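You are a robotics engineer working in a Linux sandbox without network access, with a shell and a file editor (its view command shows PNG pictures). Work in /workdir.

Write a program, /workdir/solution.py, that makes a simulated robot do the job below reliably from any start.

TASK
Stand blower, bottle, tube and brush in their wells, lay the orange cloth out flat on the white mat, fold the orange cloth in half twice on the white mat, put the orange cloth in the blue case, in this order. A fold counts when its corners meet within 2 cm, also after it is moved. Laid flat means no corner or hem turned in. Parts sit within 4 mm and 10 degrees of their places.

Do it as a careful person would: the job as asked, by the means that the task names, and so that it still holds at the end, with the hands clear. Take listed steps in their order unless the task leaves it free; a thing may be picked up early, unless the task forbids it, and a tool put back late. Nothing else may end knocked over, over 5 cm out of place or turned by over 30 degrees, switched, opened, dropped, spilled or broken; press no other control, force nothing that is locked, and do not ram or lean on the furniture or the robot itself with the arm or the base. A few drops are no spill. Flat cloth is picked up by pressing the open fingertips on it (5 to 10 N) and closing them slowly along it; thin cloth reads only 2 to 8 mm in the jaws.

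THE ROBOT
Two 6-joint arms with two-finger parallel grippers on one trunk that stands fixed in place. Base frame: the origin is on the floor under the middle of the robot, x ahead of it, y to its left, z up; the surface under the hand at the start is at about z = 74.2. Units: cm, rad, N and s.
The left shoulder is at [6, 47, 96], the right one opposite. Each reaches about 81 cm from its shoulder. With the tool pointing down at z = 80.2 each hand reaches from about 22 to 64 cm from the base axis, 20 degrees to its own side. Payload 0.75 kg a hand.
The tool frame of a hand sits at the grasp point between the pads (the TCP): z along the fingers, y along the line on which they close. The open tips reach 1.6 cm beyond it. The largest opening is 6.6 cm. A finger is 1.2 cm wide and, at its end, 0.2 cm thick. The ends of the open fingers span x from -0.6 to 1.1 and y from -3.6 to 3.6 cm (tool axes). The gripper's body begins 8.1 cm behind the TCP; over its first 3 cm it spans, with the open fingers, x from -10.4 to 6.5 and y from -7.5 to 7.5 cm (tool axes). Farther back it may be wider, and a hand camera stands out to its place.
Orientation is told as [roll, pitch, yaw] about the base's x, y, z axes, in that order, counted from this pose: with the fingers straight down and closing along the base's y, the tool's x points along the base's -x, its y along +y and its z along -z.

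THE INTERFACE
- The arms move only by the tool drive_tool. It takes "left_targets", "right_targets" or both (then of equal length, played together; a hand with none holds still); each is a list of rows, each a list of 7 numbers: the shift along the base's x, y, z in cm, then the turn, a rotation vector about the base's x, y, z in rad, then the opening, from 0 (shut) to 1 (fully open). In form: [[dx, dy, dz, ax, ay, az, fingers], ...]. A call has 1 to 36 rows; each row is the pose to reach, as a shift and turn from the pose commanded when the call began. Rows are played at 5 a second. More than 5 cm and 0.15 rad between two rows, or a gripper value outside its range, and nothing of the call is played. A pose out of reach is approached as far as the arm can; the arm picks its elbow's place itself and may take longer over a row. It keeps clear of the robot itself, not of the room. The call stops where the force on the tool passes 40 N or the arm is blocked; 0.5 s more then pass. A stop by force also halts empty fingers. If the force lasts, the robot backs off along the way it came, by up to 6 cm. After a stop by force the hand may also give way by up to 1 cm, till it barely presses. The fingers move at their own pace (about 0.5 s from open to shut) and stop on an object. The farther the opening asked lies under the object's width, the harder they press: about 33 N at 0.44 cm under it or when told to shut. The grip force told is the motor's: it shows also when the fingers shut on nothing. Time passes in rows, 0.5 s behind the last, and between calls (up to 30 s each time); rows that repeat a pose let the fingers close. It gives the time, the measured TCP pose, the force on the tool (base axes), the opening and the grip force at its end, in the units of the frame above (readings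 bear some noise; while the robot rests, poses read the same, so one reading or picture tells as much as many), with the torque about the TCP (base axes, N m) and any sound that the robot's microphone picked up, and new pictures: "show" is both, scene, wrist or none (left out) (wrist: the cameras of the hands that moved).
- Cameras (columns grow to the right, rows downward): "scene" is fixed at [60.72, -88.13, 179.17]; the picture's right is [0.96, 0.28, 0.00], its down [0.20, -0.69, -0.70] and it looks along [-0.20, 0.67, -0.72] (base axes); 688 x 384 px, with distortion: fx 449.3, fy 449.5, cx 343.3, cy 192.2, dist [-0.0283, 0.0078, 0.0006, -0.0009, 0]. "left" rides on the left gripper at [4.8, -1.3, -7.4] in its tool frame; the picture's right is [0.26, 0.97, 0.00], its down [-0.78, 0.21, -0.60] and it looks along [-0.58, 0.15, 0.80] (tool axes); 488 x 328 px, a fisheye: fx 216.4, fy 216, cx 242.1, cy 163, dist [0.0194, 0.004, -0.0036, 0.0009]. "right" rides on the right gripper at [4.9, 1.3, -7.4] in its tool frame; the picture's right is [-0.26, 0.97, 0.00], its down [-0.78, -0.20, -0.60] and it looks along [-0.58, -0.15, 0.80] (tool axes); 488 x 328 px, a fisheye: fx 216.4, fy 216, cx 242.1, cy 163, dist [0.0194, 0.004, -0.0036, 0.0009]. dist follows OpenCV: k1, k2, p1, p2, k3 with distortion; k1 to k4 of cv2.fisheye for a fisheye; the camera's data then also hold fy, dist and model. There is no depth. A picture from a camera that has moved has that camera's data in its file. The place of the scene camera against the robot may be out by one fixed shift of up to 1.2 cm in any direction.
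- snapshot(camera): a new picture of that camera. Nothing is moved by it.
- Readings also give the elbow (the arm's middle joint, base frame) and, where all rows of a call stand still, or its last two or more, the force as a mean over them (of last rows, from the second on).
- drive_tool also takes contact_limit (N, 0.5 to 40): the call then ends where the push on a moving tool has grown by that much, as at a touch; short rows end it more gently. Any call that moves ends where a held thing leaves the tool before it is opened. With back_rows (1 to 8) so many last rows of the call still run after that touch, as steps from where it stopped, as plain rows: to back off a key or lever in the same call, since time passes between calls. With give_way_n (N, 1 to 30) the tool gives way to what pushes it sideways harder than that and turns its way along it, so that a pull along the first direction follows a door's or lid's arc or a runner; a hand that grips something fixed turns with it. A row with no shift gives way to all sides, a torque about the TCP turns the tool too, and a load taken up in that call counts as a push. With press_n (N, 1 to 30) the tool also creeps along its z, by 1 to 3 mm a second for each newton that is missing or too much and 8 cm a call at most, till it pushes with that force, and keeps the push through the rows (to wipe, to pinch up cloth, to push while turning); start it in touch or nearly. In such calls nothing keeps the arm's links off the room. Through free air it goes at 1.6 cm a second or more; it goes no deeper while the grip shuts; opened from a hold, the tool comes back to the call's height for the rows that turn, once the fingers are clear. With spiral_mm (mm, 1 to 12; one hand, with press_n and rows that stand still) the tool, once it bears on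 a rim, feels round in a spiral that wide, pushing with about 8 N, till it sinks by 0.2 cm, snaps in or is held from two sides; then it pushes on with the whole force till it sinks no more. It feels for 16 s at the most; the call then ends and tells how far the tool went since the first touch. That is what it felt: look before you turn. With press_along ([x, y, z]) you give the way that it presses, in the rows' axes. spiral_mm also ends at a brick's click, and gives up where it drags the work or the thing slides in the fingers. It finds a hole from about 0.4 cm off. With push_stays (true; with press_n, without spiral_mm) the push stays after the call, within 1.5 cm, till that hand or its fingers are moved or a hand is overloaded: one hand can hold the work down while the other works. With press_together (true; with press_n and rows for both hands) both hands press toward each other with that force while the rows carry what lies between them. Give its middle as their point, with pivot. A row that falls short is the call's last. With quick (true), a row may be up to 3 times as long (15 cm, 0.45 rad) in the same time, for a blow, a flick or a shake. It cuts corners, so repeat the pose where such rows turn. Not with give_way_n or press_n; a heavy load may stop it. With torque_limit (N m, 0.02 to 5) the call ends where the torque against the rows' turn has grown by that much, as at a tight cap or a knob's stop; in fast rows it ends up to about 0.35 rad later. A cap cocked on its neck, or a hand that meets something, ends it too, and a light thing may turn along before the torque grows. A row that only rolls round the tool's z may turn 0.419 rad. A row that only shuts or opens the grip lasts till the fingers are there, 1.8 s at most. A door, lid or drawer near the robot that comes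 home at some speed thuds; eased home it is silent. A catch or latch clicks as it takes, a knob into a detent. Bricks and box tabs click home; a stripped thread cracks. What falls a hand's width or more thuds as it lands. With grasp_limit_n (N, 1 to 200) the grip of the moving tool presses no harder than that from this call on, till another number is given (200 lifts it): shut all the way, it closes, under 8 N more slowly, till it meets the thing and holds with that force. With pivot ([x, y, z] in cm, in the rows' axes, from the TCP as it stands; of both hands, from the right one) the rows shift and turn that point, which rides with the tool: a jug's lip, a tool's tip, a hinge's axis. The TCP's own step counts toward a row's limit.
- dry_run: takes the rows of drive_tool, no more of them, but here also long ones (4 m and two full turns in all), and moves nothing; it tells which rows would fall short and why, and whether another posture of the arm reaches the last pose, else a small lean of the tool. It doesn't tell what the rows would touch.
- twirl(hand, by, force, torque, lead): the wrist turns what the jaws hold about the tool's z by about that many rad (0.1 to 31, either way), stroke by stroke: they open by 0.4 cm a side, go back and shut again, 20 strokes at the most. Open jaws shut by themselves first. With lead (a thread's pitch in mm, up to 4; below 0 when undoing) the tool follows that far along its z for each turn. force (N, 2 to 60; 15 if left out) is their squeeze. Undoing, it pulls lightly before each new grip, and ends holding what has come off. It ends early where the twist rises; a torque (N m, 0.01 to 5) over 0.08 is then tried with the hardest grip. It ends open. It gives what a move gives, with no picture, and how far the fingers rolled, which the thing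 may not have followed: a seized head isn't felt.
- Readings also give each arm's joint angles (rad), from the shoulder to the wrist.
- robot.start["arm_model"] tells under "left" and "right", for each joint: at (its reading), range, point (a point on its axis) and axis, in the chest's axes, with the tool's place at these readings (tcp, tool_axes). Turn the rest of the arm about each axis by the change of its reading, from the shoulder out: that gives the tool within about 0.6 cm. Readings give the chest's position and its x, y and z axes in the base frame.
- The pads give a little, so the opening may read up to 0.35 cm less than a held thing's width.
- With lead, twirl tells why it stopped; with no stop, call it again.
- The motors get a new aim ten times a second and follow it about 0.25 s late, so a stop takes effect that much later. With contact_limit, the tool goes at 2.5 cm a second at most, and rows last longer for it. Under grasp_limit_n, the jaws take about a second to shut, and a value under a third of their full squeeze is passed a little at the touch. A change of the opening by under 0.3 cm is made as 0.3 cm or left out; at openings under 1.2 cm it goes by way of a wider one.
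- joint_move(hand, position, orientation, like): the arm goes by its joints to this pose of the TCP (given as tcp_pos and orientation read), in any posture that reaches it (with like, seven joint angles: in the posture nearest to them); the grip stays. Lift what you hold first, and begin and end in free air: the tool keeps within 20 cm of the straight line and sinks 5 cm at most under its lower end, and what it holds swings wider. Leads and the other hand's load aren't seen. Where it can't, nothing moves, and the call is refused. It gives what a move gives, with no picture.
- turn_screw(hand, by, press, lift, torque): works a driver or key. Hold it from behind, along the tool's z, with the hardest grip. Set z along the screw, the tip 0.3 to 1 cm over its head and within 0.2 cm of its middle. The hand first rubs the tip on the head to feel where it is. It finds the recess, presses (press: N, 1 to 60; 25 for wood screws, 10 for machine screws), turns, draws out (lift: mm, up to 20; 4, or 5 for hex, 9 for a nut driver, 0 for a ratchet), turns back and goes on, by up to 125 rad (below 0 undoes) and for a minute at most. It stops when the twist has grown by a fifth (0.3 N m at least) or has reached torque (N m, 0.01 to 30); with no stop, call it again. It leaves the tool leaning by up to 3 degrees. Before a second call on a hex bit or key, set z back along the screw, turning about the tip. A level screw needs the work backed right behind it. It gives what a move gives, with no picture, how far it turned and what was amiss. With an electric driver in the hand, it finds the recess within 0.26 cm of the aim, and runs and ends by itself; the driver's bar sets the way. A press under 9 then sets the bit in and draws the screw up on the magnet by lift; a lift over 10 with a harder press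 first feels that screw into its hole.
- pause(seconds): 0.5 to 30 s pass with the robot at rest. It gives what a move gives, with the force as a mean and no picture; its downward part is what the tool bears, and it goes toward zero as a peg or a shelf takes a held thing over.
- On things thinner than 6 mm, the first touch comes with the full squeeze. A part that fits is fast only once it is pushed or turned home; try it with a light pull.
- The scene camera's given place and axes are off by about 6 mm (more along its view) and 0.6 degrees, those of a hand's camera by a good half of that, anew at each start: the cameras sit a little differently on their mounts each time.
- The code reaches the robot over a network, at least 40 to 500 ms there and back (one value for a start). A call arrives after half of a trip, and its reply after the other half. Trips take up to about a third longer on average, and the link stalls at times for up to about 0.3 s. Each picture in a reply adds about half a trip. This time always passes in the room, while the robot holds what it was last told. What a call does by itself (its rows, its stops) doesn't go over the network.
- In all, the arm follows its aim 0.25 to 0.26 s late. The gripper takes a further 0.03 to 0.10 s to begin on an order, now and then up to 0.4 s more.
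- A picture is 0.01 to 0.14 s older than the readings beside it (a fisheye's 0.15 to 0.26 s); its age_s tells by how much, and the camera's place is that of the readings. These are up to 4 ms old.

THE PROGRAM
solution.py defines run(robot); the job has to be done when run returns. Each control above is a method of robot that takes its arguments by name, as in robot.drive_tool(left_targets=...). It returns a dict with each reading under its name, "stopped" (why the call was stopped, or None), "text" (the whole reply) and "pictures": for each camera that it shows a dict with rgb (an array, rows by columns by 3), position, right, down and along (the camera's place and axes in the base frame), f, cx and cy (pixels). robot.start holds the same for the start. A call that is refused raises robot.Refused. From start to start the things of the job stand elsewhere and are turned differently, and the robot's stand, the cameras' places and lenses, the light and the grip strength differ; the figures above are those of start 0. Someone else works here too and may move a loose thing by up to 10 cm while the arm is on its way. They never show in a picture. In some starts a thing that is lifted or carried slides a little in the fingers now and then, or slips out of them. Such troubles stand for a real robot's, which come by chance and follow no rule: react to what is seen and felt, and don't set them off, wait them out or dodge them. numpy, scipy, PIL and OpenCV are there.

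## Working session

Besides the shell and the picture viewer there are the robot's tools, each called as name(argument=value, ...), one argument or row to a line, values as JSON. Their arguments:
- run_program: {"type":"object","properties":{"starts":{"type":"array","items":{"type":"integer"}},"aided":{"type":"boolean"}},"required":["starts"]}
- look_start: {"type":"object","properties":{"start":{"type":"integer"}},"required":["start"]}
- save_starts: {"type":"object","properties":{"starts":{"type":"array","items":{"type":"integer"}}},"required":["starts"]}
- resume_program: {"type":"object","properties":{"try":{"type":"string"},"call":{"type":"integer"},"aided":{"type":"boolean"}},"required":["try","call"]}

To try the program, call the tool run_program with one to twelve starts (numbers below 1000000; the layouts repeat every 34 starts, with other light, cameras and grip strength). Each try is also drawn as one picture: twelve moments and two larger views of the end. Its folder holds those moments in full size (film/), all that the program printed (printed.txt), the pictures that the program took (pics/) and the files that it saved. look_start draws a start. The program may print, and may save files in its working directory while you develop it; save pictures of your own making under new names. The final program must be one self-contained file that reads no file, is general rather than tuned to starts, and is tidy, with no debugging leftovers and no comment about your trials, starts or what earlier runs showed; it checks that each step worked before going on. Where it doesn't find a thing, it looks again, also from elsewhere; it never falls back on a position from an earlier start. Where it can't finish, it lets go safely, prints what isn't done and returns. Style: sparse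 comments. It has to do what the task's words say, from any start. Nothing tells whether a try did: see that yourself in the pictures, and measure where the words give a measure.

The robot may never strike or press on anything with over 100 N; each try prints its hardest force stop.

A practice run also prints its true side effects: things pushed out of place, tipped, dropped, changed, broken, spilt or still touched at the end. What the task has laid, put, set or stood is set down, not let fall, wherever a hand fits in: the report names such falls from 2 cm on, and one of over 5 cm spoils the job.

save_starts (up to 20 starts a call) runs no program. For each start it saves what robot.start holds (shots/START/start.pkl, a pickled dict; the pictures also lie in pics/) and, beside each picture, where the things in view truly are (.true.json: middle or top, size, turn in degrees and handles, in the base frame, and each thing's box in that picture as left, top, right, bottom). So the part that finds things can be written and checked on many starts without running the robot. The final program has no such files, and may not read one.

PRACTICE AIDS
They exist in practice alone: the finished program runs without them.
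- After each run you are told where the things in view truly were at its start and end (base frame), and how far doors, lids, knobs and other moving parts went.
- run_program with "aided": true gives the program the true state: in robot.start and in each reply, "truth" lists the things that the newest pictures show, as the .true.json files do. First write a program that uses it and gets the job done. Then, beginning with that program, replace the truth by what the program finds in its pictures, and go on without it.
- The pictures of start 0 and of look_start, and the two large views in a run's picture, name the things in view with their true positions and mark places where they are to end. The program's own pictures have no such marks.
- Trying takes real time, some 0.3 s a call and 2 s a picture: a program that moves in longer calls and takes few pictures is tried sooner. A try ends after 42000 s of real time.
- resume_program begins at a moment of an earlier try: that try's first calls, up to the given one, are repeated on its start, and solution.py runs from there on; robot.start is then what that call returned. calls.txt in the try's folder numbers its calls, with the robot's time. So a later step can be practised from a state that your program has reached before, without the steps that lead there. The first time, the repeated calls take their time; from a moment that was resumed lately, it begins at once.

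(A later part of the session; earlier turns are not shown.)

run_program(
  starts=[262,263,264,265,266,267,268,269,270,271,272,273],
)

```text
start 262: the program ran to its end; ended at 1721 s after 942 calls; force stops 0; side effects: none; picture: runs/291_start262/film.png
truly, at the start (base frame, cm): black air blower middle [49.9, 49.9, 79.4], turned -35.0 degrees; white spray bottle middle [53.5, 38.5, 79.1], turned 128.0 degrees; yellow swab tube middle [67.2, 22.9, 78.2], turned -26.0 degrees; red keyboard brush middle [46.3, 25.2, 78.6], turned -60.0 degrees; orange cloth middle [35.5, 30.8, 76.2], its own corners [[31.4, 28.1, 74.1], [39.6, 23.4, 74.1], [32.2, 29.2, 78.7], [37.1, 41.9, 74.1]], 21% lying open; white mat top [43.5, 1.0, 74.2], turned -90.0 degrees; blue case top [37.0, -32.5, 74.4], turned -90.0 degrees; blue case middle [40.3, -32.5, 75.5], turned -90.0 degrees
truly, at the end (base frame, cm): black air blower middle [51.6, -24.5, 79.8], turned 50.0 degrees; white spray bottle middle [51.6, -30.6, 79.5], turned 70.0 degrees; yellow swab tube middle [51.7, -36.2, 78.6], turned -73.0 degrees; red keyboard brush middle [51.6, -41.2, 79.0], turned -85.0 degrees; orange cloth middle [36.7, -32.5, 74.8], its own corners [[29.8, -25.0, 74.5], [30.8, -24.7, 74.6], [31.0, -25.0, 74.5], [30.1, -25.5, 74.9]], 26% lying open; white mat top [43.5, 1.0, 74.2], turned -90.0 degrees; blue case top [37.0, -32.5, 74.4], turned -90.0 degrees; blue case middle [40.3, -32.5, 75.5], turned -90.0 degrees

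start 263: the program ran to its end; ended at 1498 s after 842 calls; force stops 0; side effects: none; picture: runs/291_start263/film.png
truly, at the start (base frame, cm): black air blower middle [55.9, 43.5, 79.4], turned 155.0 degrees; white spray bottle middle [43.8, 39.9, 79.1], turned 28.0 degrees; yellow swab tube middle [67.1, 28.4, 78.2], turned -110.0 degrees; red keyboard brush middle [50.3, 34.3, 78.6], turned -96.0 degrees; orange cloth middle [33.1, 43.9, 76.0], its own corners [[29.1, 41.3, 74.1], [37.9, 36.0, 74.1], [29.8, 38.5, 78.4], [36.0, 56.2, 74.1]], 21% lying open; white mat top [43.5, 6.0, 74.2], turned -90.0 degrees; blue case top [37.0, -27.5, 74.4], turned -90.0 degrees; blue case middle [40.2, -27.5, 75.5], turned -90.0 degrees
truly, at the end (base frame, cm): black air blower middle [51.8, -19.4, 79.8], turned 66.0 degrees; white spray bottle middle [51.7, -25.7, 79.5], turned -34.0 degrees; yellow swab tube middle [51.6, -31.2, 78.6], turned -159.0 degrees; red keyboard brush middle [51.7, -36.1, 79.0], turned -130.0 degrees; orange cloth middle [37.4, -27.6, 74.9], its own corners [[31.0, -20.1, 75.6], [32.0, -19.6, 74.5], [31.9, -19.4, 74.7], [31.0, -19.7, 74.7]], 26% lying open; white mat top [43.5, 6.0, 74.2], turned -90.0 degrees; blue case top [37.0, -27.5, 74.4], turned -90.0 degrees; blue case middle [40.3, -27.5, 75.5], turned -90.0 degrees; silver upright middle [33.5, -75.0, 77.0], turned -90.0 degrees

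start 264: the program ran to its end; ended at 1270 s after 645 calls; force stops 0; side effects: none; picture: runs/291_start264/film.png
truly, at the start (base frame, cm): black air blower middle [63.9, 45.2, 79.4], turned 1.0 degrees; white spray bottle middle [54.2, 36.0, 79.1], turned -166.0 degrees; yellow swab tube middle [51.0, 46.7, 78.2], turned 150.0 degrees; red keyboard brush middle [50.8, 26.0, 78.6], turned -107.0 degrees; orange cloth middle [29.3, 31.8, 76.4], its own corners [[25.7, 28.6, 74.1], [34.0, 22.0, 74.1], [25.8, 28.8, 79.3], [30.3, 43.9, 74.1]], 20% lying open; white mat top [43.5, 1.0, 74.2], turned -90.0 degrees; blue case top [37.0, -32.5, 74.4], turned -90.0 degrees; blue case middle [40.3, -32.5, 75.5], turned -90.0 degrees
truly, at the end (base frame, cm): black air blower middle [51.7, -24.4, 79.8], turned -94.0 degrees; white spray bottle middle [51.6, -30.7, 79.5], turned 136.0 degrees; yellow swab tube middle [51.7, -36.2, 78.6], turned 91.0 degrees; red keyboard brush middle [51.7, -41.2, 79.0], turned -131.0 degrees; orange cloth middle [37.2, -32.7, 74.9], its own corners [[31.4, -24.9, 74.5], [31.7, -25.0, 75.2], [31.9, -24.2, 75.1], [31.1, -25.1, 74.5]], 26% lying open; white mat top [43.5, 1.0, 74.2], turned -90.0 degrees; blue case top [37.0, -32.5, 74.4], turned -90.0 degrees; blue case middle [40.3, -32.5, 75.5], turned -90.0 degrees

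start 265: the program ran to its end; ended at 914 s after 498 calls; force stops 0; side effects: none; picture: runs/291_start265/film.png
truly, at the start (base frame, cm): black air blower middle [45.0, 27.2, 79.4], turned -131.0 degrees; white spray bottle middle [59.3, 32.6, 79.1], turned 2.0 degrees; yellow swab tube middle [54.4, 32.5, 78.2], turned 92.0 degrees; red keyboard brush middle [57.1, 23.2, 78.6], turned -92.0 degrees; orange cloth middle [35.1, 39.4, 75.8], its own corners [[31.7, 38.5, 74.1], [38.3, 34.1, 74.1], [31.5, 33.0, 75.8], [38.6, 52.0, 74.2]], 23% lying open; white mat top [43.5, 1.0, 74.2], turned -90.0 degrees; blue case top [37.0, -32.5, 74.4], turned -90.0 degrees; blue case middle [40.2, -32.5, 75.5], turned -90.0 degrees
truly, at the end (base frame, cm): black air blower middle [51.6, -24.7, 79.8], turned 162.0 degrees; white spray bottle middle [51.5, -30.8, 79.5], turned -70.0 degrees; yellow swab tube middle [51.7, -36.2, 78.6], turned 47.0 degrees; red keyboard brush middle [51.6, -41.1, 79.0], turned -99.0 degrees; orange cloth middle [38.0, -31.9, 74.8], its own corners [[31.9, -23.7, 74.6], [32.2, -23.8, 74.5], [31.8, -24.8, 75.4], [32.1, -24.3, 74.9]], 26% lying open; white mat top [43.5, 1.0, 74.2], turned -90.0 degrees; blue case top [37.0, -32.5, 74.4], turned -90.0 degrees; blue case middle [40.2, -32.5, 75.5], turned -90.0 degrees

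start 266: the program ran to its end; ended at 1848 s after 925 calls; force stops 0; side effects: none; picture: runs/291_start266/film.png
truly, at the start (base frame, cm): black air blower middle [69.7, 34.2, 79.4], turned 101.0 degrees; white spray bottle middle [60.5, 31.5, 79.1], turned -41.0 degrees; yellow swab tube middle [52.8, 28.3, 78.2], turned -40.0 degrees; red keyboard brush middle [64.1, 23.8, 78.6], turned -107.0 degrees; orange cloth middle [35.7, 32.6, 76.1], its own corners [[32.2, 29.5, 74.1], [40.7, 28.3, 74.1], [32.9, 26.2, 74.1], [27.5, 44.1, 74.1]], 20% lying open; white mat top [48.5, 1.0, 74.2], turned -90.0 degrees; blue case top [42.0, -32.5, 74.4], turned -90.0 degrees
truly, at the end (base frame, cm): black air blower middle [56.7, -24.4, 79.8], turned 63.0 degrees; white spray bottle middle [56.7, -30.7, 79.5], turned -90.0 degrees; yellow swab tube middle [56.6, -36.2, 78.6], turned -74.0 degrees; red keyboard brush middle [56.7, -41.1, 79.0], turned 13.0 degrees; orange cloth middle [42.6, -32.4, 74.8], its own corners [[36.6, -24.5, 75.3], [36.9, -24.8, 75.4], [36.2, -25.2, 74.5], [35.9, -25.3, 74.5]], 26% lying open; white mat top [48.5, 1.0, 74.2], turned -90.0 degrees; blue case top [42.0, -32.5, 74.4], turned -90.0 degrees; blue case middle [45.3, -32.5, 75.5], turned -90.0 degrees

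start 267: the program ran to its end; ended at 1270 s after 615 calls; force stops 0; side effects: none; picture: runs/291_start267/film.png
truly, at the start (base frame, cm): black air blower middle [56.5, 42.8, 79.4], turned 133.0 degrees; white spray bottle middle [61.0, 30.9, 79.1], turned -78.0 degrees; yellow swab tube middle [52.6, 30.4, 78.2], turned 23.0 degrees; red keyboard brush middle [42.1, 23.0, 78.6], turned -93.0 degrees; orange cloth middle [31.3, 32.0, 76.4], its own corners [[27.2, 29.6, 74.2], [35.9, 24.7, 74.1], [27.3, 27.4, 76.9], [30.7, 44.3, 74.2]], 21% lying open; white mat top [38.5, 1.0, 74.2], turned -90.0 degrees; blue case top [32.0, -32.5, 74.4], turned -90.0 degrees; blue case middle [35.2, -32.5, 75.5], turned -90.0 degrees
truly, at the end (base frame, cm): black air blower middle [46.5, -24.6, 79.8], turned 45.0 degrees; white spray bottle middle [46.5, -30.8, 79.5], turned -92.0 degrees; yellow swab tube middle [46.7, -36.3, 78.6], turned -15.0 degrees; red keyboard brush middle [46.5, -41.3, 79.0], turned -100.0 degrees; orange cloth middle [32.6, -32.1, 74.8], its own corners [[26.1, -25.4, 75.7], [26.2, -24.5, 74.5], [26.0, -24.4, 74.7], [26.4, -25.0, 75.7]], 26% lying open; white mat top [38.5, 1.0, 74.2], turned -90.0 degrees; blue case top [32.0, -32.5, 74.4], turned -90.0 degrees; blue case middle [35.2, -32.5, 75.5], turned -90.0 degrees

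start 268: the program ran to its end; ended at 1068 s after 547 calls; force stops 0; side effects: none; picture: runs/291_start268/film.png
truly, at the start (base frame, cm): black air blower middle [57.8, 47.4, 79.4], turned 59.0 degrees; white spray bottle middle [45.1, 31.1, 79.1], turned -135.0 degrees; yellow swab tube middle [51.7, 34.8, 78.2], turned -82.0 degrees; red keyboard brush middle [63.3, 28.8, 78.6], turned -62.0 degrees; orange cloth middle [30.6, 44.4, 76.1], its own corners [[25.4, 44.1, 74.1], [30.2, 36.8, 74.1], [26.3, 40.7, 80.4], [38.3, 56.7, 74.2]], 25% lying open; white mat top [43.5, 6.0, 74.2], turned -90.0 degrees; blue case top [37.0, -27.5, 74.4], turned -90.0 degrees; blue case middle [40.3, -27.5, 75.5], turned -90.0 degrees
truly, at the end (base frame, cm): black air blower middle [51.7, -19.6, 79.8], turned -37.0 degrees; white spray bottle middle [51.6, -25.8, 79.5], turned 175.0 degrees; yellow swab tube middle [51.7, -31.2, 78.6], turned -128.0 degrees; red keyboard brush middle [51.5, -36.3, 79.0], turned -85.0 degrees; orange cloth middle [36.6, -28.6, 74.9], its own corners [[30.3, -21.6, 74.5], [30.1, -21.7, 74.6], [29.9, -21.1, 74.5], [29.7, -21.2, 75.2]], 26% lying open; white mat top [43.5, 6.0, 74.2], turned -90.0 degrees; blue case top [37.0, -27.5, 74.4], turned -90.0 degrees; blue case middle [40.2, -27.5, 75.5], turned -90.0 degrees; silver upright middle [33.5, -75.0, 77.0], turned -90.0 degrees

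start 269: the program ran to its end; ended at 1040 s after 613 calls; force stops 0; side effects: none; picture: runs/291_start269/film.png
truly, at the start (base frame, cm): black air blower middle [50.7, 31.8, 79.4], turned 7.0 degrees; white spray bottle middle [54.6, 53.8, 79.1], turned -2.0 degrees; yellow swab tube middle [59.7, 26.1, 78.2], turned 82.0 degrees; red keyboard brush middle [71.0, 20.2, 78.6], turned -90.0 degrees; orange cloth middle [35.1, 38.5, 76.4], its own corners [[30.6, 36.7, 74.1], [35.1, 29.3, 74.1], [28.9, 36.7, 77.5], [41.8, 48.0, 74.2]], 19% lying open; white mat top [48.5, 1.0, 74.2], turned -90.0 degrees; blue case top [42.0, -32.5, 74.4], turned -90.0 degrees
truly, at the end (base frame, cm): black air blower middle [56.8, -24.7, 79.8], turned -64.0 degrees; white spray bottle middle [56.6, -30.6, 79.5], turned -145.0 degrees; yellow swab tube middle [56.7, -36.2, 78.6], turned 55.0 degrees; red keyboard brush middle [56.8, -41.1, 79.0], turned -122.0 degrees; orange cloth middle [42.3, -32.7, 74.8], its own corners [[36.4, -25.4, 74.5], [36.1, -24.9, 74.8], [36.7, -24.6, 75.0], [37.8, -26.9, 75.0]], 26% lying open; white mat top [48.5, 1.0, 74.2], turned -90.0 degrees; blue case top [42.1, -32.5, 74.4], turned -90.0 degrees; blue case middle [45.3, -32.5, 75.5], turned -90.0 degrees

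start 270: the program ran to its end; ended at 2044 s after 1063 calls; force stops 0; side effects: none; picture: runs/291_start270/film.png
truly, at the start (base frame, cm): black air blower middle [55.4, 37.1, 79.4], turned 66.0 degrees; white spray bottle middle [66.6, 42.2, 79.1], turned -79.0 degrees; yellow swab tube middle [70.1, 29.3, 78.2], turned 67.0 degrees; red keyboard brush middle [45.9, 33.3, 78.6], turned -52.0 degrees; orange cloth middle [32.9, 42.7, 76.5], its own corners [[29.8, 40.7, 74.1], [38.2, 36.6, 74.1], [28.9, 36.9, 81.1], [32.4, 56.7, 74.5]], 20% lying open; white mat top [43.5, 6.0, 74.2], turned -90.0 degrees; blue case top [37.0, -27.5, 74.4], turned -90.0 degrees; blue case middle [40.2, -27.5, 75.5], turned -90.0 degrees
truly, at the end (base frame, cm): black air blower middle [51.6, -19.3, 79.8], turned -16.0 degrees; white spray bottle middle [51.5, -25.8, 79.5], turned -140.0 degrees; yellow swab tube middle [51.7, -31.1, 78.6], turned 17.0 degrees; red keyboard brush middle [51.6, -36.1, 79.0], turned -76.0 degrees; orange cloth middle [37.5, -27.4, 74.8], its own corners [[31.6, -19.9, 75.2], [32.0, -19.8, 74.5], [31.9, -19.6, 74.6], [31.3, -19.3, 75.1]], 27% lying open; white mat top [43.5, 6.0, 74.2], turned -90.0 degrees; blue case top [37.0, -27.5, 74.4], turned -90.0 degrees; blue case middle [40.2, -27.5, 75.5], turned -90.0 degrees; silver upright middle [33.5, -75.0, 77.0], turned -90.0 degrees

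start 271: the program ran to its end; ended at 1405 s after 806 calls; force stops 0; side effects: none; picture: runs/291_start271/film.png
truly, at the start (base frame, cm): black air blower middle [55.9, 31.5, 79.4], turned 17.0 degrees; white spray bottle middle [69.7, 35.7, 79.1], turned 179.0 degrees; yellow swab tube middle [54.7, 46.3, 78.2], turned 165.0 degrees; red keyboard brush middle [61.4, 25.0, 78.6], turned -115.0 degrees; orange cloth middle [35.3, 40.3, 76.3], its own corners [[30.4, 38.9, 74.1], [37.4, 32.3, 74.1], [28.7, 37.2, 76.5], [40.1, 49.3, 74.1]], 20% lying open; white mat top [48.5, 1.0, 74.2], turned -90.0 degrees; blue case top [42.0, -32.5, 74.4], turned -90.0 degrees; blue case middle [45.3, -32.5, 75.5], turned -90.0 degrees
truly, at the end (base frame, cm): black air blower middle [56.8, -24.4, 79.8], turned -62.0 degrees; white spray bottle middle [56.7, -30.8, 79.5], turned 134.0 degrees; yellow swab tube middle [56.6, -36.3, 78.6], turned 106.0 degrees; red keyboard brush middle [56.6, -41.1, 79.0], turned -132.0 degrees; orange cloth middle [43.0, -32.4, 74.8], its own corners [[37.5, -24.8, 75.2], [37.0, -24.2, 74.5], [36.7, -24.0, 74.7], [37.8, -24.6, 74.9]], 27% lying open; white mat top [48.5, 1.0, 74.2], turned -90.0 degrees; blue case top [42.0, -32.5, 74.4], turned -90.0 degrees; blue case middle [45.3, -32.5, 75.5], turned -90.0 degrees

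start 272: the program ran to its end; ended at 3824 s after 2082 calls; force stops 0; side effects: none; picture: runs/291_start272/film.png
truly, at the start (base frame, cm): black air blower middle [65.6, 45.7, 79.4], turned 156.0 degrees; white spray bottle middle [43.7, 34.6, 79.1], turned 158.0 degrees; yellow swab tube middle [55.5, 31.4, 78.2], turned -164.0 degrees; red keyboard brush middle [66.5, 27.3, 78.6], turned -63.0 degrees; orange cloth middle [32.6, 43.6, 76.3], its own corners [[28.3, 41.3, 74.1], [35.9, 35.0, 74.1], [29.0, 40.6, 77.2], [35.3, 56.1, 74.1]], 22% lying open; white mat top [43.5, 6.0, 74.2], turned -90.0 degrees; blue case top [37.0, -27.5, 74.4], turned -90.0 degrees; blue case middle [40.2, -27.5, 75.5], turned -90.0 degrees
truly, at the end (base frame, cm): black air blower middle [51.6, -19.5, 79.8], turned 74.0 degrees; white spray bottle middle [51.7, -25.7, 79.5], turned 104.0 degrees; yellow swab tube middle [51.6, -31.1, 78.6], turned 153.0 degrees; red keyboard brush middle [51.6, -36.1, 79.0], turned -102.0 degrees; orange cloth middle [37.2, -28.2, 74.9], its own corners [[31.4, -20.5, 75.0], [30.8, -20.0, 75.1], [30.6, -21.2, 74.9], [30.9, -21.3, 74.5]], 26% lying open; white mat top [43.5, 6.0, 74.2], turned -90.0 degrees; blue case top [37.0, -27.5, 74.4], turned -90.0 degrees; blue case middle [40.2, -27.5, 75.5], turned -90.0 degrees; silver upright middle [33.5, -75.0, 77.0], turned -90.0 degrees

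start 273: the program ran to its end; ended at 2218 s after 1013 calls; force stops 0; side effects: none; picture: runs/291_start273/film.png
truly, at the start (base frame, cm): black air blower middle [44.8, 33.2, 79.4], turned -48.0 degrees; white spray bottle middle [61.9, 18.7, 79.1], turned 99.0 degrees; yellow swab tube middle [59.5, 29.5, 78.2], turned -56.0 degrees; red keyboard brush middle [47.5, 23.5, 78.6], turned -104.0 degrees; orange cloth middle [27.5, 35.3, 76.0], its own corners [[22.1, 35.2, 74.1], [24.6, 24.2, 75.1], [25.8, 30.3, 82.1], [35.5, 47.2, 74.1]], 26% lying open; white mat top [38.5, 1.0, 74.2], turned -90.0 degrees; blue case top [32.0, -32.5, 74.4], turned -90.0 degrees; blue case middle [35.2, -32.5, 75.5], turned -90.0 degrees
truly, at the end (base frame, cm): black air blower middle [46.8, -24.6, 79.8], turned -120.0 degrees; white spray bottle middle [46.5, -30.7, 79.5], turned 27.0 degrees; yellow swab tube middle [46.5, -36.1, 78.6], turned -110.0 degrees; red keyboard brush middle [46.5, -41.3, 79.0], turned -122.0 degrees; orange cloth middle [32.6, -32.6, 74.9], its own corners [[26.2, -24.6, 74.8], [26.9, -24.7, 74.8], [27.3, -24.8, 74.6], [26.2, -25.7, 76.0]], 26% lying open; white mat top [38.5, 1.0, 74.2], turned -90.0 degrees; blue case top [32.0, -32.5, 74.4], turned -90.0 degrees; blue case middle [35.2, -32.5, 75.5], turned -90.0 degrees
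```

```bash
cd /workdir && cmp solution.py final_291.py && echo same && wc solution.py && ls runs/291_start269 && ls runs/291_start269/film && cat runs/291_start269/printed.txt | tail -60
```

```text
same
  2536  16162 131936 solution.py
calls.txt
film
film.png
pics
printed.txt
solution.py
00_0s.png
01_42s.png
02_68s.png
03_120s.png
04_176s.png
05_251s.png
06_347s.png
07_481s.png
08_628s.png
09_775s.png
10_907s.png
11_1040s.png
```

```bash
cd /workdir && ls runs | grep '^291' ; ls runs/291_start269/pics | tail -40; cat tops.py | head -40; cat mont.py | head -30
```

```text
291_start262
291_start263
291_start264
291_start265
291_start266
291_start267
291_start268
291_start269
291_start270
291_start271
291_start272
291_start273
582_left.json
582_left.png
589_left.json
589_left.png
590_right.json
590_right.png
592_right.json
592_right.png
602_left.json
602_left.png
608_left.json
608_left.png
609_right.json
609_right.png
617_right.json
617_right.png
619_left.json
619_left.png
620_right.json
620_right.png
623_left.json
623_left.png
632_right.json
632_right.png
634_left.json
634_left.png
635_right.json
635_right.png
638_right.json
638_right.png
641_left.json
641_left.png
653_scene.json
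653_scene.png
662_right.json
662_right.png
664_right.json
664_right.png
667_right.json
667_right.png
import sys,cv2,numpy as np,glob,json,os
d=sys.argv[1]; ims=[]
F=sorted(glob.glob(d+'/pics/*_left.json'),key=lambda f:int(os.path.basename(f).split('_')[0]))
for f in F:
    n=int(os.path.basename(f).split('_')[0]); j=json.load(open(f))
    if n>200 and j['position'][2]>98 and os.path.exists(f'{d}/pics/{n+1:03d}_right.png'):
        im=cv2.imread(f[:-4]+'png')[0:190,100:380]; im=cv2.resize(im,None,fx=.75,fy=.75,interpolation=cv2.INTER_AREA); cv2.putText(im,str(n),(2,14),0,.5,(0,0,255),1); ims.append(im)
c=9
while len(ims)%c: ims.append(np.zeros_like(ims[0]))
cv2.imwrite(sys.argv[2],np.vstack([np.hstack(ims[i:i+c]) for i in range(0,len(ims),c)]))
import sys,cv2,numpy as np,glob
d=sys.argv[1]; ims=[]
for n in sys.argv[3:]:
    f=glob.glob(f'{d}/pics/{n}*.png')[0]; im=cv2.resize(cv2.imread(f),(488,328)); cv2.putText(im,n,(5,20),0,.6,(0,255,255),2); ims.append(im)
c=int(sys.argv[2])
while len(ims)%c: ims.append(np.zeros_like(ims[0]))
cv2.imwrite('v/a.png',np.vstack([np.hstack(ims[i:i+c]) for i in range(0,len(ims),c)]))
```

View /workdir/runs/291_start269/film.png

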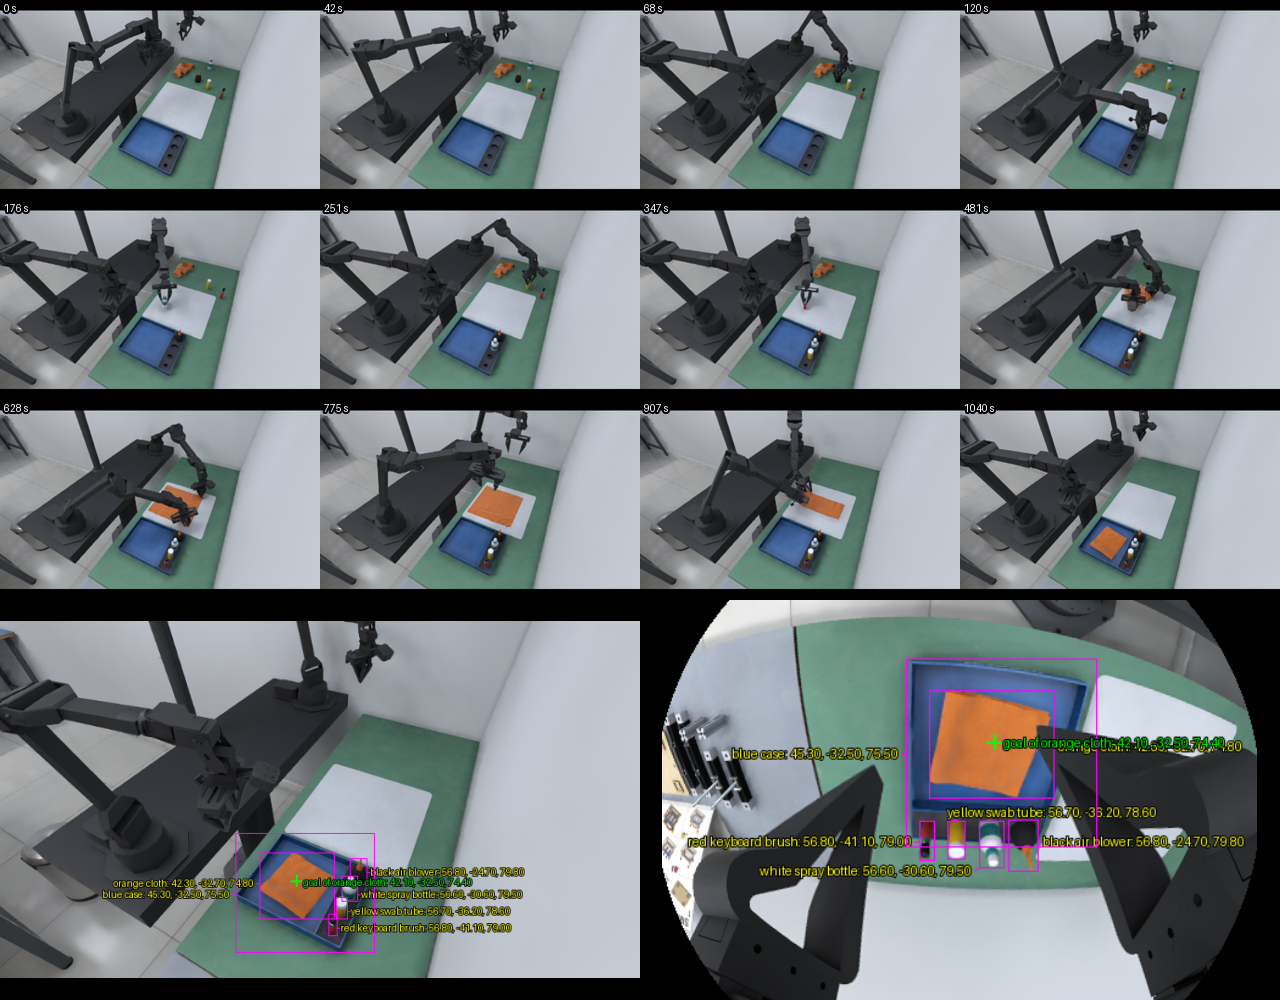

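```bash
cd /workdir && python3 tops.py runs/291_start269 v/b.png; ls runs/291_start269/pics | grep png | awk -F_ '$1>200' | tr '\n' ' '; python3 mont.py runs/291_start269 3 623_left 634_left 635_right 638_right 641_left 653_scene 662_right 664_right 667_right
```

```text
209_right.png 213_right.png 221_right.png 224_right.png 227_right.png 231_right.png 233_right.png 239_right.png 242_left.png 244_left.png 246_left.png 250_left.png 258_left.png 260_left.png 270_right.png 273_right.png 282_right.png 284_right.png 287_right.png 293_right.png 295_right.png 301_right.png 304_left.png 306_left.png 308_left.png 310_left.png 313_left.png 328_left.png 329_right.png 331_left.png 332_right.png 352_left.png 353_right.png 355_left.png 356_right.png 380_left.png 381_right.png 384_right.png 387_right.png 389_left.png 390_right.png 416_left.png 417_right.png 419_left.png 420_right.png 430_left.png 431_right.png 433_left.png 434_right.png 442_left.png 443_right.png 445_left.png 446_right.png 455_left.png 456_right.png 458_left.png 459_right.png 461_left.png 462_right.png 466_right.png 473_right.png 485_left.png 486_right.png 488_left.png 489_right.png 491_left.png 492_right.png 496_right.png 504_left.png 505_right.png 507_left.png 508_right.png 510_left.png 511_right.png 515_right.png 524_left.png 525_right.png 527_left.png 528_right.png 530_left.png 531_right.png 534_left.png 535_right.png 541_left.png 542_right.png 550_left.png 551_right.png 553_left.png 554_right.png 557_right.png 578_left.png 579_right.png 582_left.png 589_left.png 590_right.png 592_right.png 602_left.png 608_left.png 609_right.png 617_right.png 619_left.png 620_right.png 623_left.png 632_right.png 634_left.png 635_right.png 638_right.png 641_left.png 653_scene.png 662_right.png 664_right.png 667_right.png 
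```

View /workdir/v/a.png

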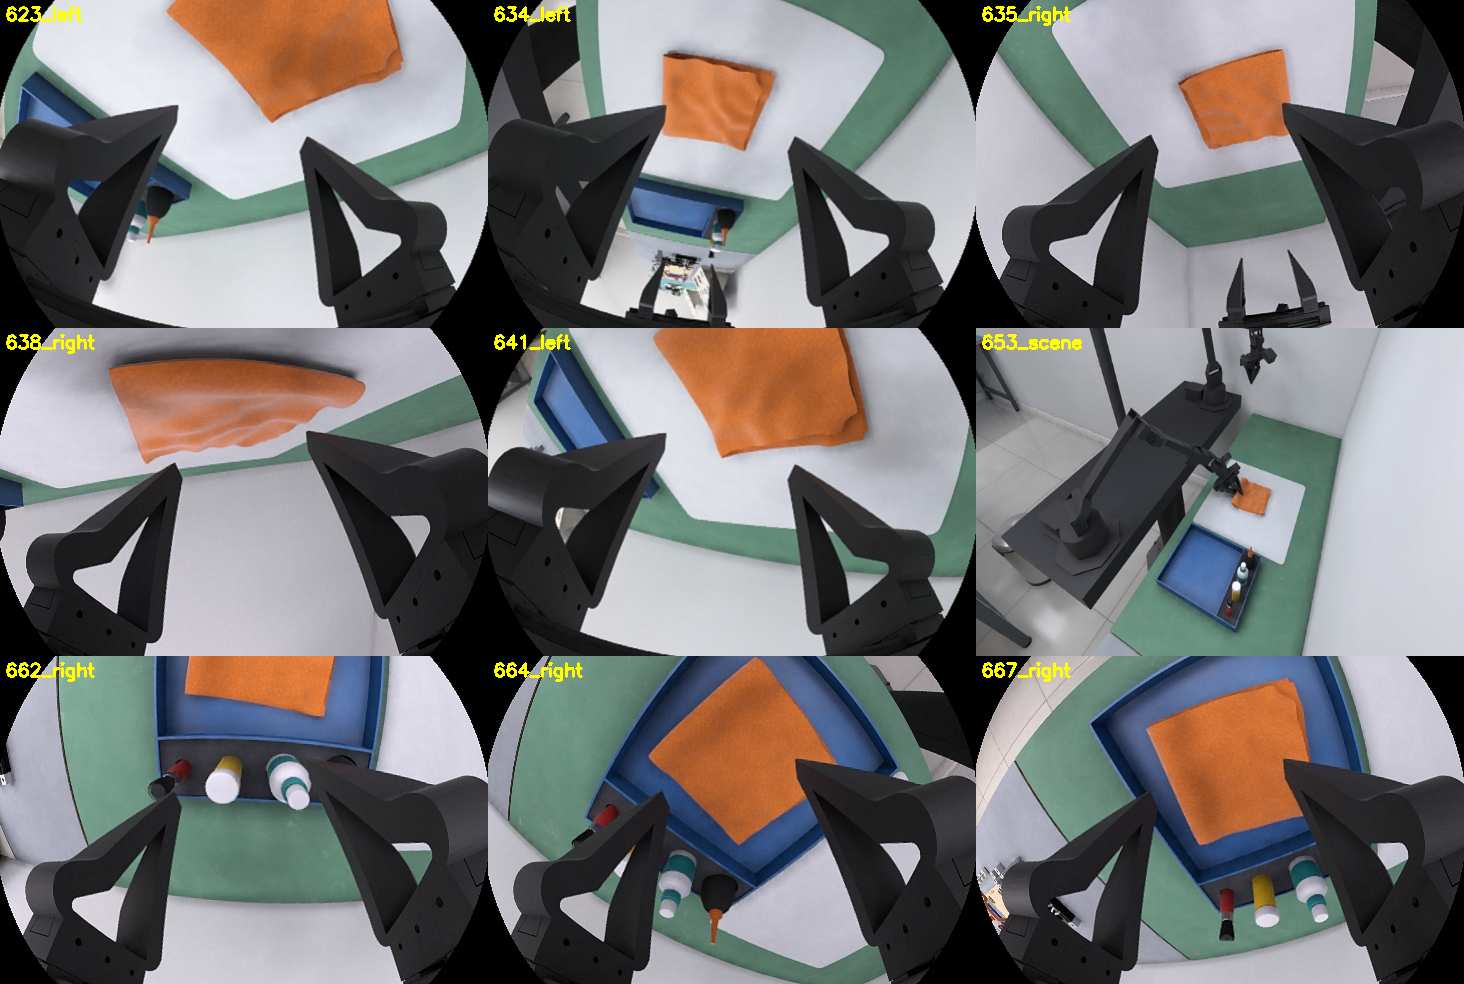

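View /workdir/v/b.png

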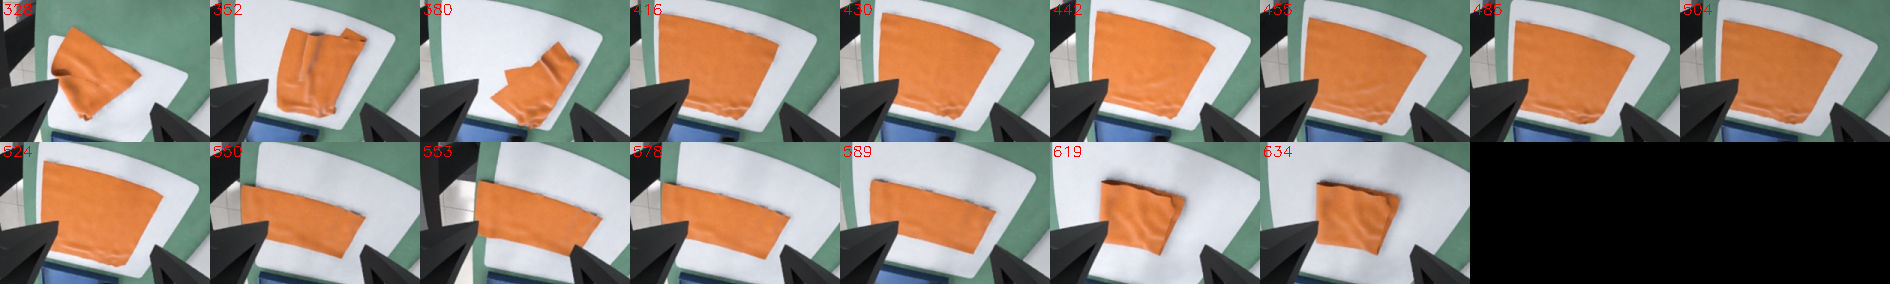

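```bash
cd /workdir && python3 mont.py runs/291_start269 3 462_right 466_right 473_right 492_right 496_right 511_right 515_right 525_right 528_right 531_right 535_right 542_right; wc -l src/*.py; sed -n 450,545p runs/291_start269/calls.txt | cut -c1-150
```

```text
   680 src/a_core.py
    86 src/b_survey.py
   227 src/c_things.py
   506 src/d_items.py
   141 src/e_outline.py
   572 src/f_cloth.py
   285 src/g_fold.py
    90 src/h_job.py
    15 src/z_run.py
  2602 total
450 736.9 s drive_tool
451 738.9 s drive_tool
452 740.9 s drive_tool
453 744.9 s drive_tool
454 745.0 s snapshot
455 745.0 s snapshot
456 748.1 s drive_tool
457 748.1 s snapshot
458 748.3 s snapshot
459 751.3 s drive_tool
460 751.4 s snapshot
461 751.5 s snapshot
462 752.9 s drive_tool
463 757.5 s drive_tool
464 760.9 s drive_tool
465 761.1 s snapshot
466 762.8 s drive_tool
467 764.1 s drive_tool
468 765.5 s drive_tool
469 766.9 s drive_tool
470 768.9 s drive_tool
471 770.8 s drive_tool
472 774.8 s drive_tool
473 774.9 s snapshot
474 775.0 s snapshot
475 778.0 s drive_tool
476 778.1 s snapshot
477 778.2 s snapshot
478 781.2 s drive_tool
479 781.3 s snapshot
480 781.4 s snapshot
481 782.9 s drive_tool
482 784.7 s drive_tool
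483 784.7 s snapshot
484 784.9 s snapshot
485 786.6 s drive_tool
486 787.8 s drive_tool
487 789.7 s drive_tool
488 794.0 s drive_tool
489 795.6 s pause
490 795.6 s snapshot
491 795.7 s snapshot
492 801.1 s drive_tool
493 806.3 s drive_tool
494 811.7 s drive_tool
495 813.1 s drive_tool
496 816.1 s drive_tool
497 820.5 s drive_tool
498 820.6 s snapshot
499 820.6 s snapshot
500 822.4 s drive_tool
501 822.5 s snapshot
502 822.6 s snapshot
503 826.5 s drive_tool
504 828.7 s drive_tool
505 828.8 s snapshot
506 830.5 s drive_tool
507 831.7 s drive_tool
508 833.0 s drive_tool
509 835.0 s drive_tool
510 836.8 s drive_tool
511 838.0 s drive_tool
512 839.9 s drive_tool
513 841.9 s drive_tool
514 843.5 s drive_tool
515 844.7 s drive_tool
516 846.0 s drive_tool
517 847.4 s drive_tool
518 849.4 s drive_tool
519 851.0 s drive_tool
520 852.1 s drive_tool
521 853.5 s drive_tool
522 854.9 s drive_tool
523 856.9 s drive_tool
524 860.9 s drive_tool
525 860.9 s snapshot
526 861.0 s snapshot
527 864.9 s drive_tool
528 867.7 s drive_tool
529 867.8 s snapshot
530 869.5 s drive_tool
531 870.8 s drive_tool
532 872.2 s drive_tool
533 876.2 s drive_tool
534 878.1 s drive_tool
535 882.2 s drive_tool
536 882.2 s snapshot
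537 882.3 s snapshot
538 885.4 s drive_tool
539 885.4 s snapshot
540 887.1 s drive_tool
541 888.3 s drive_tool
542 889.6 s drive_tool
543 891.8 s drive_tool
544 893.4 s pause
545 896.2 s drive_tool
```

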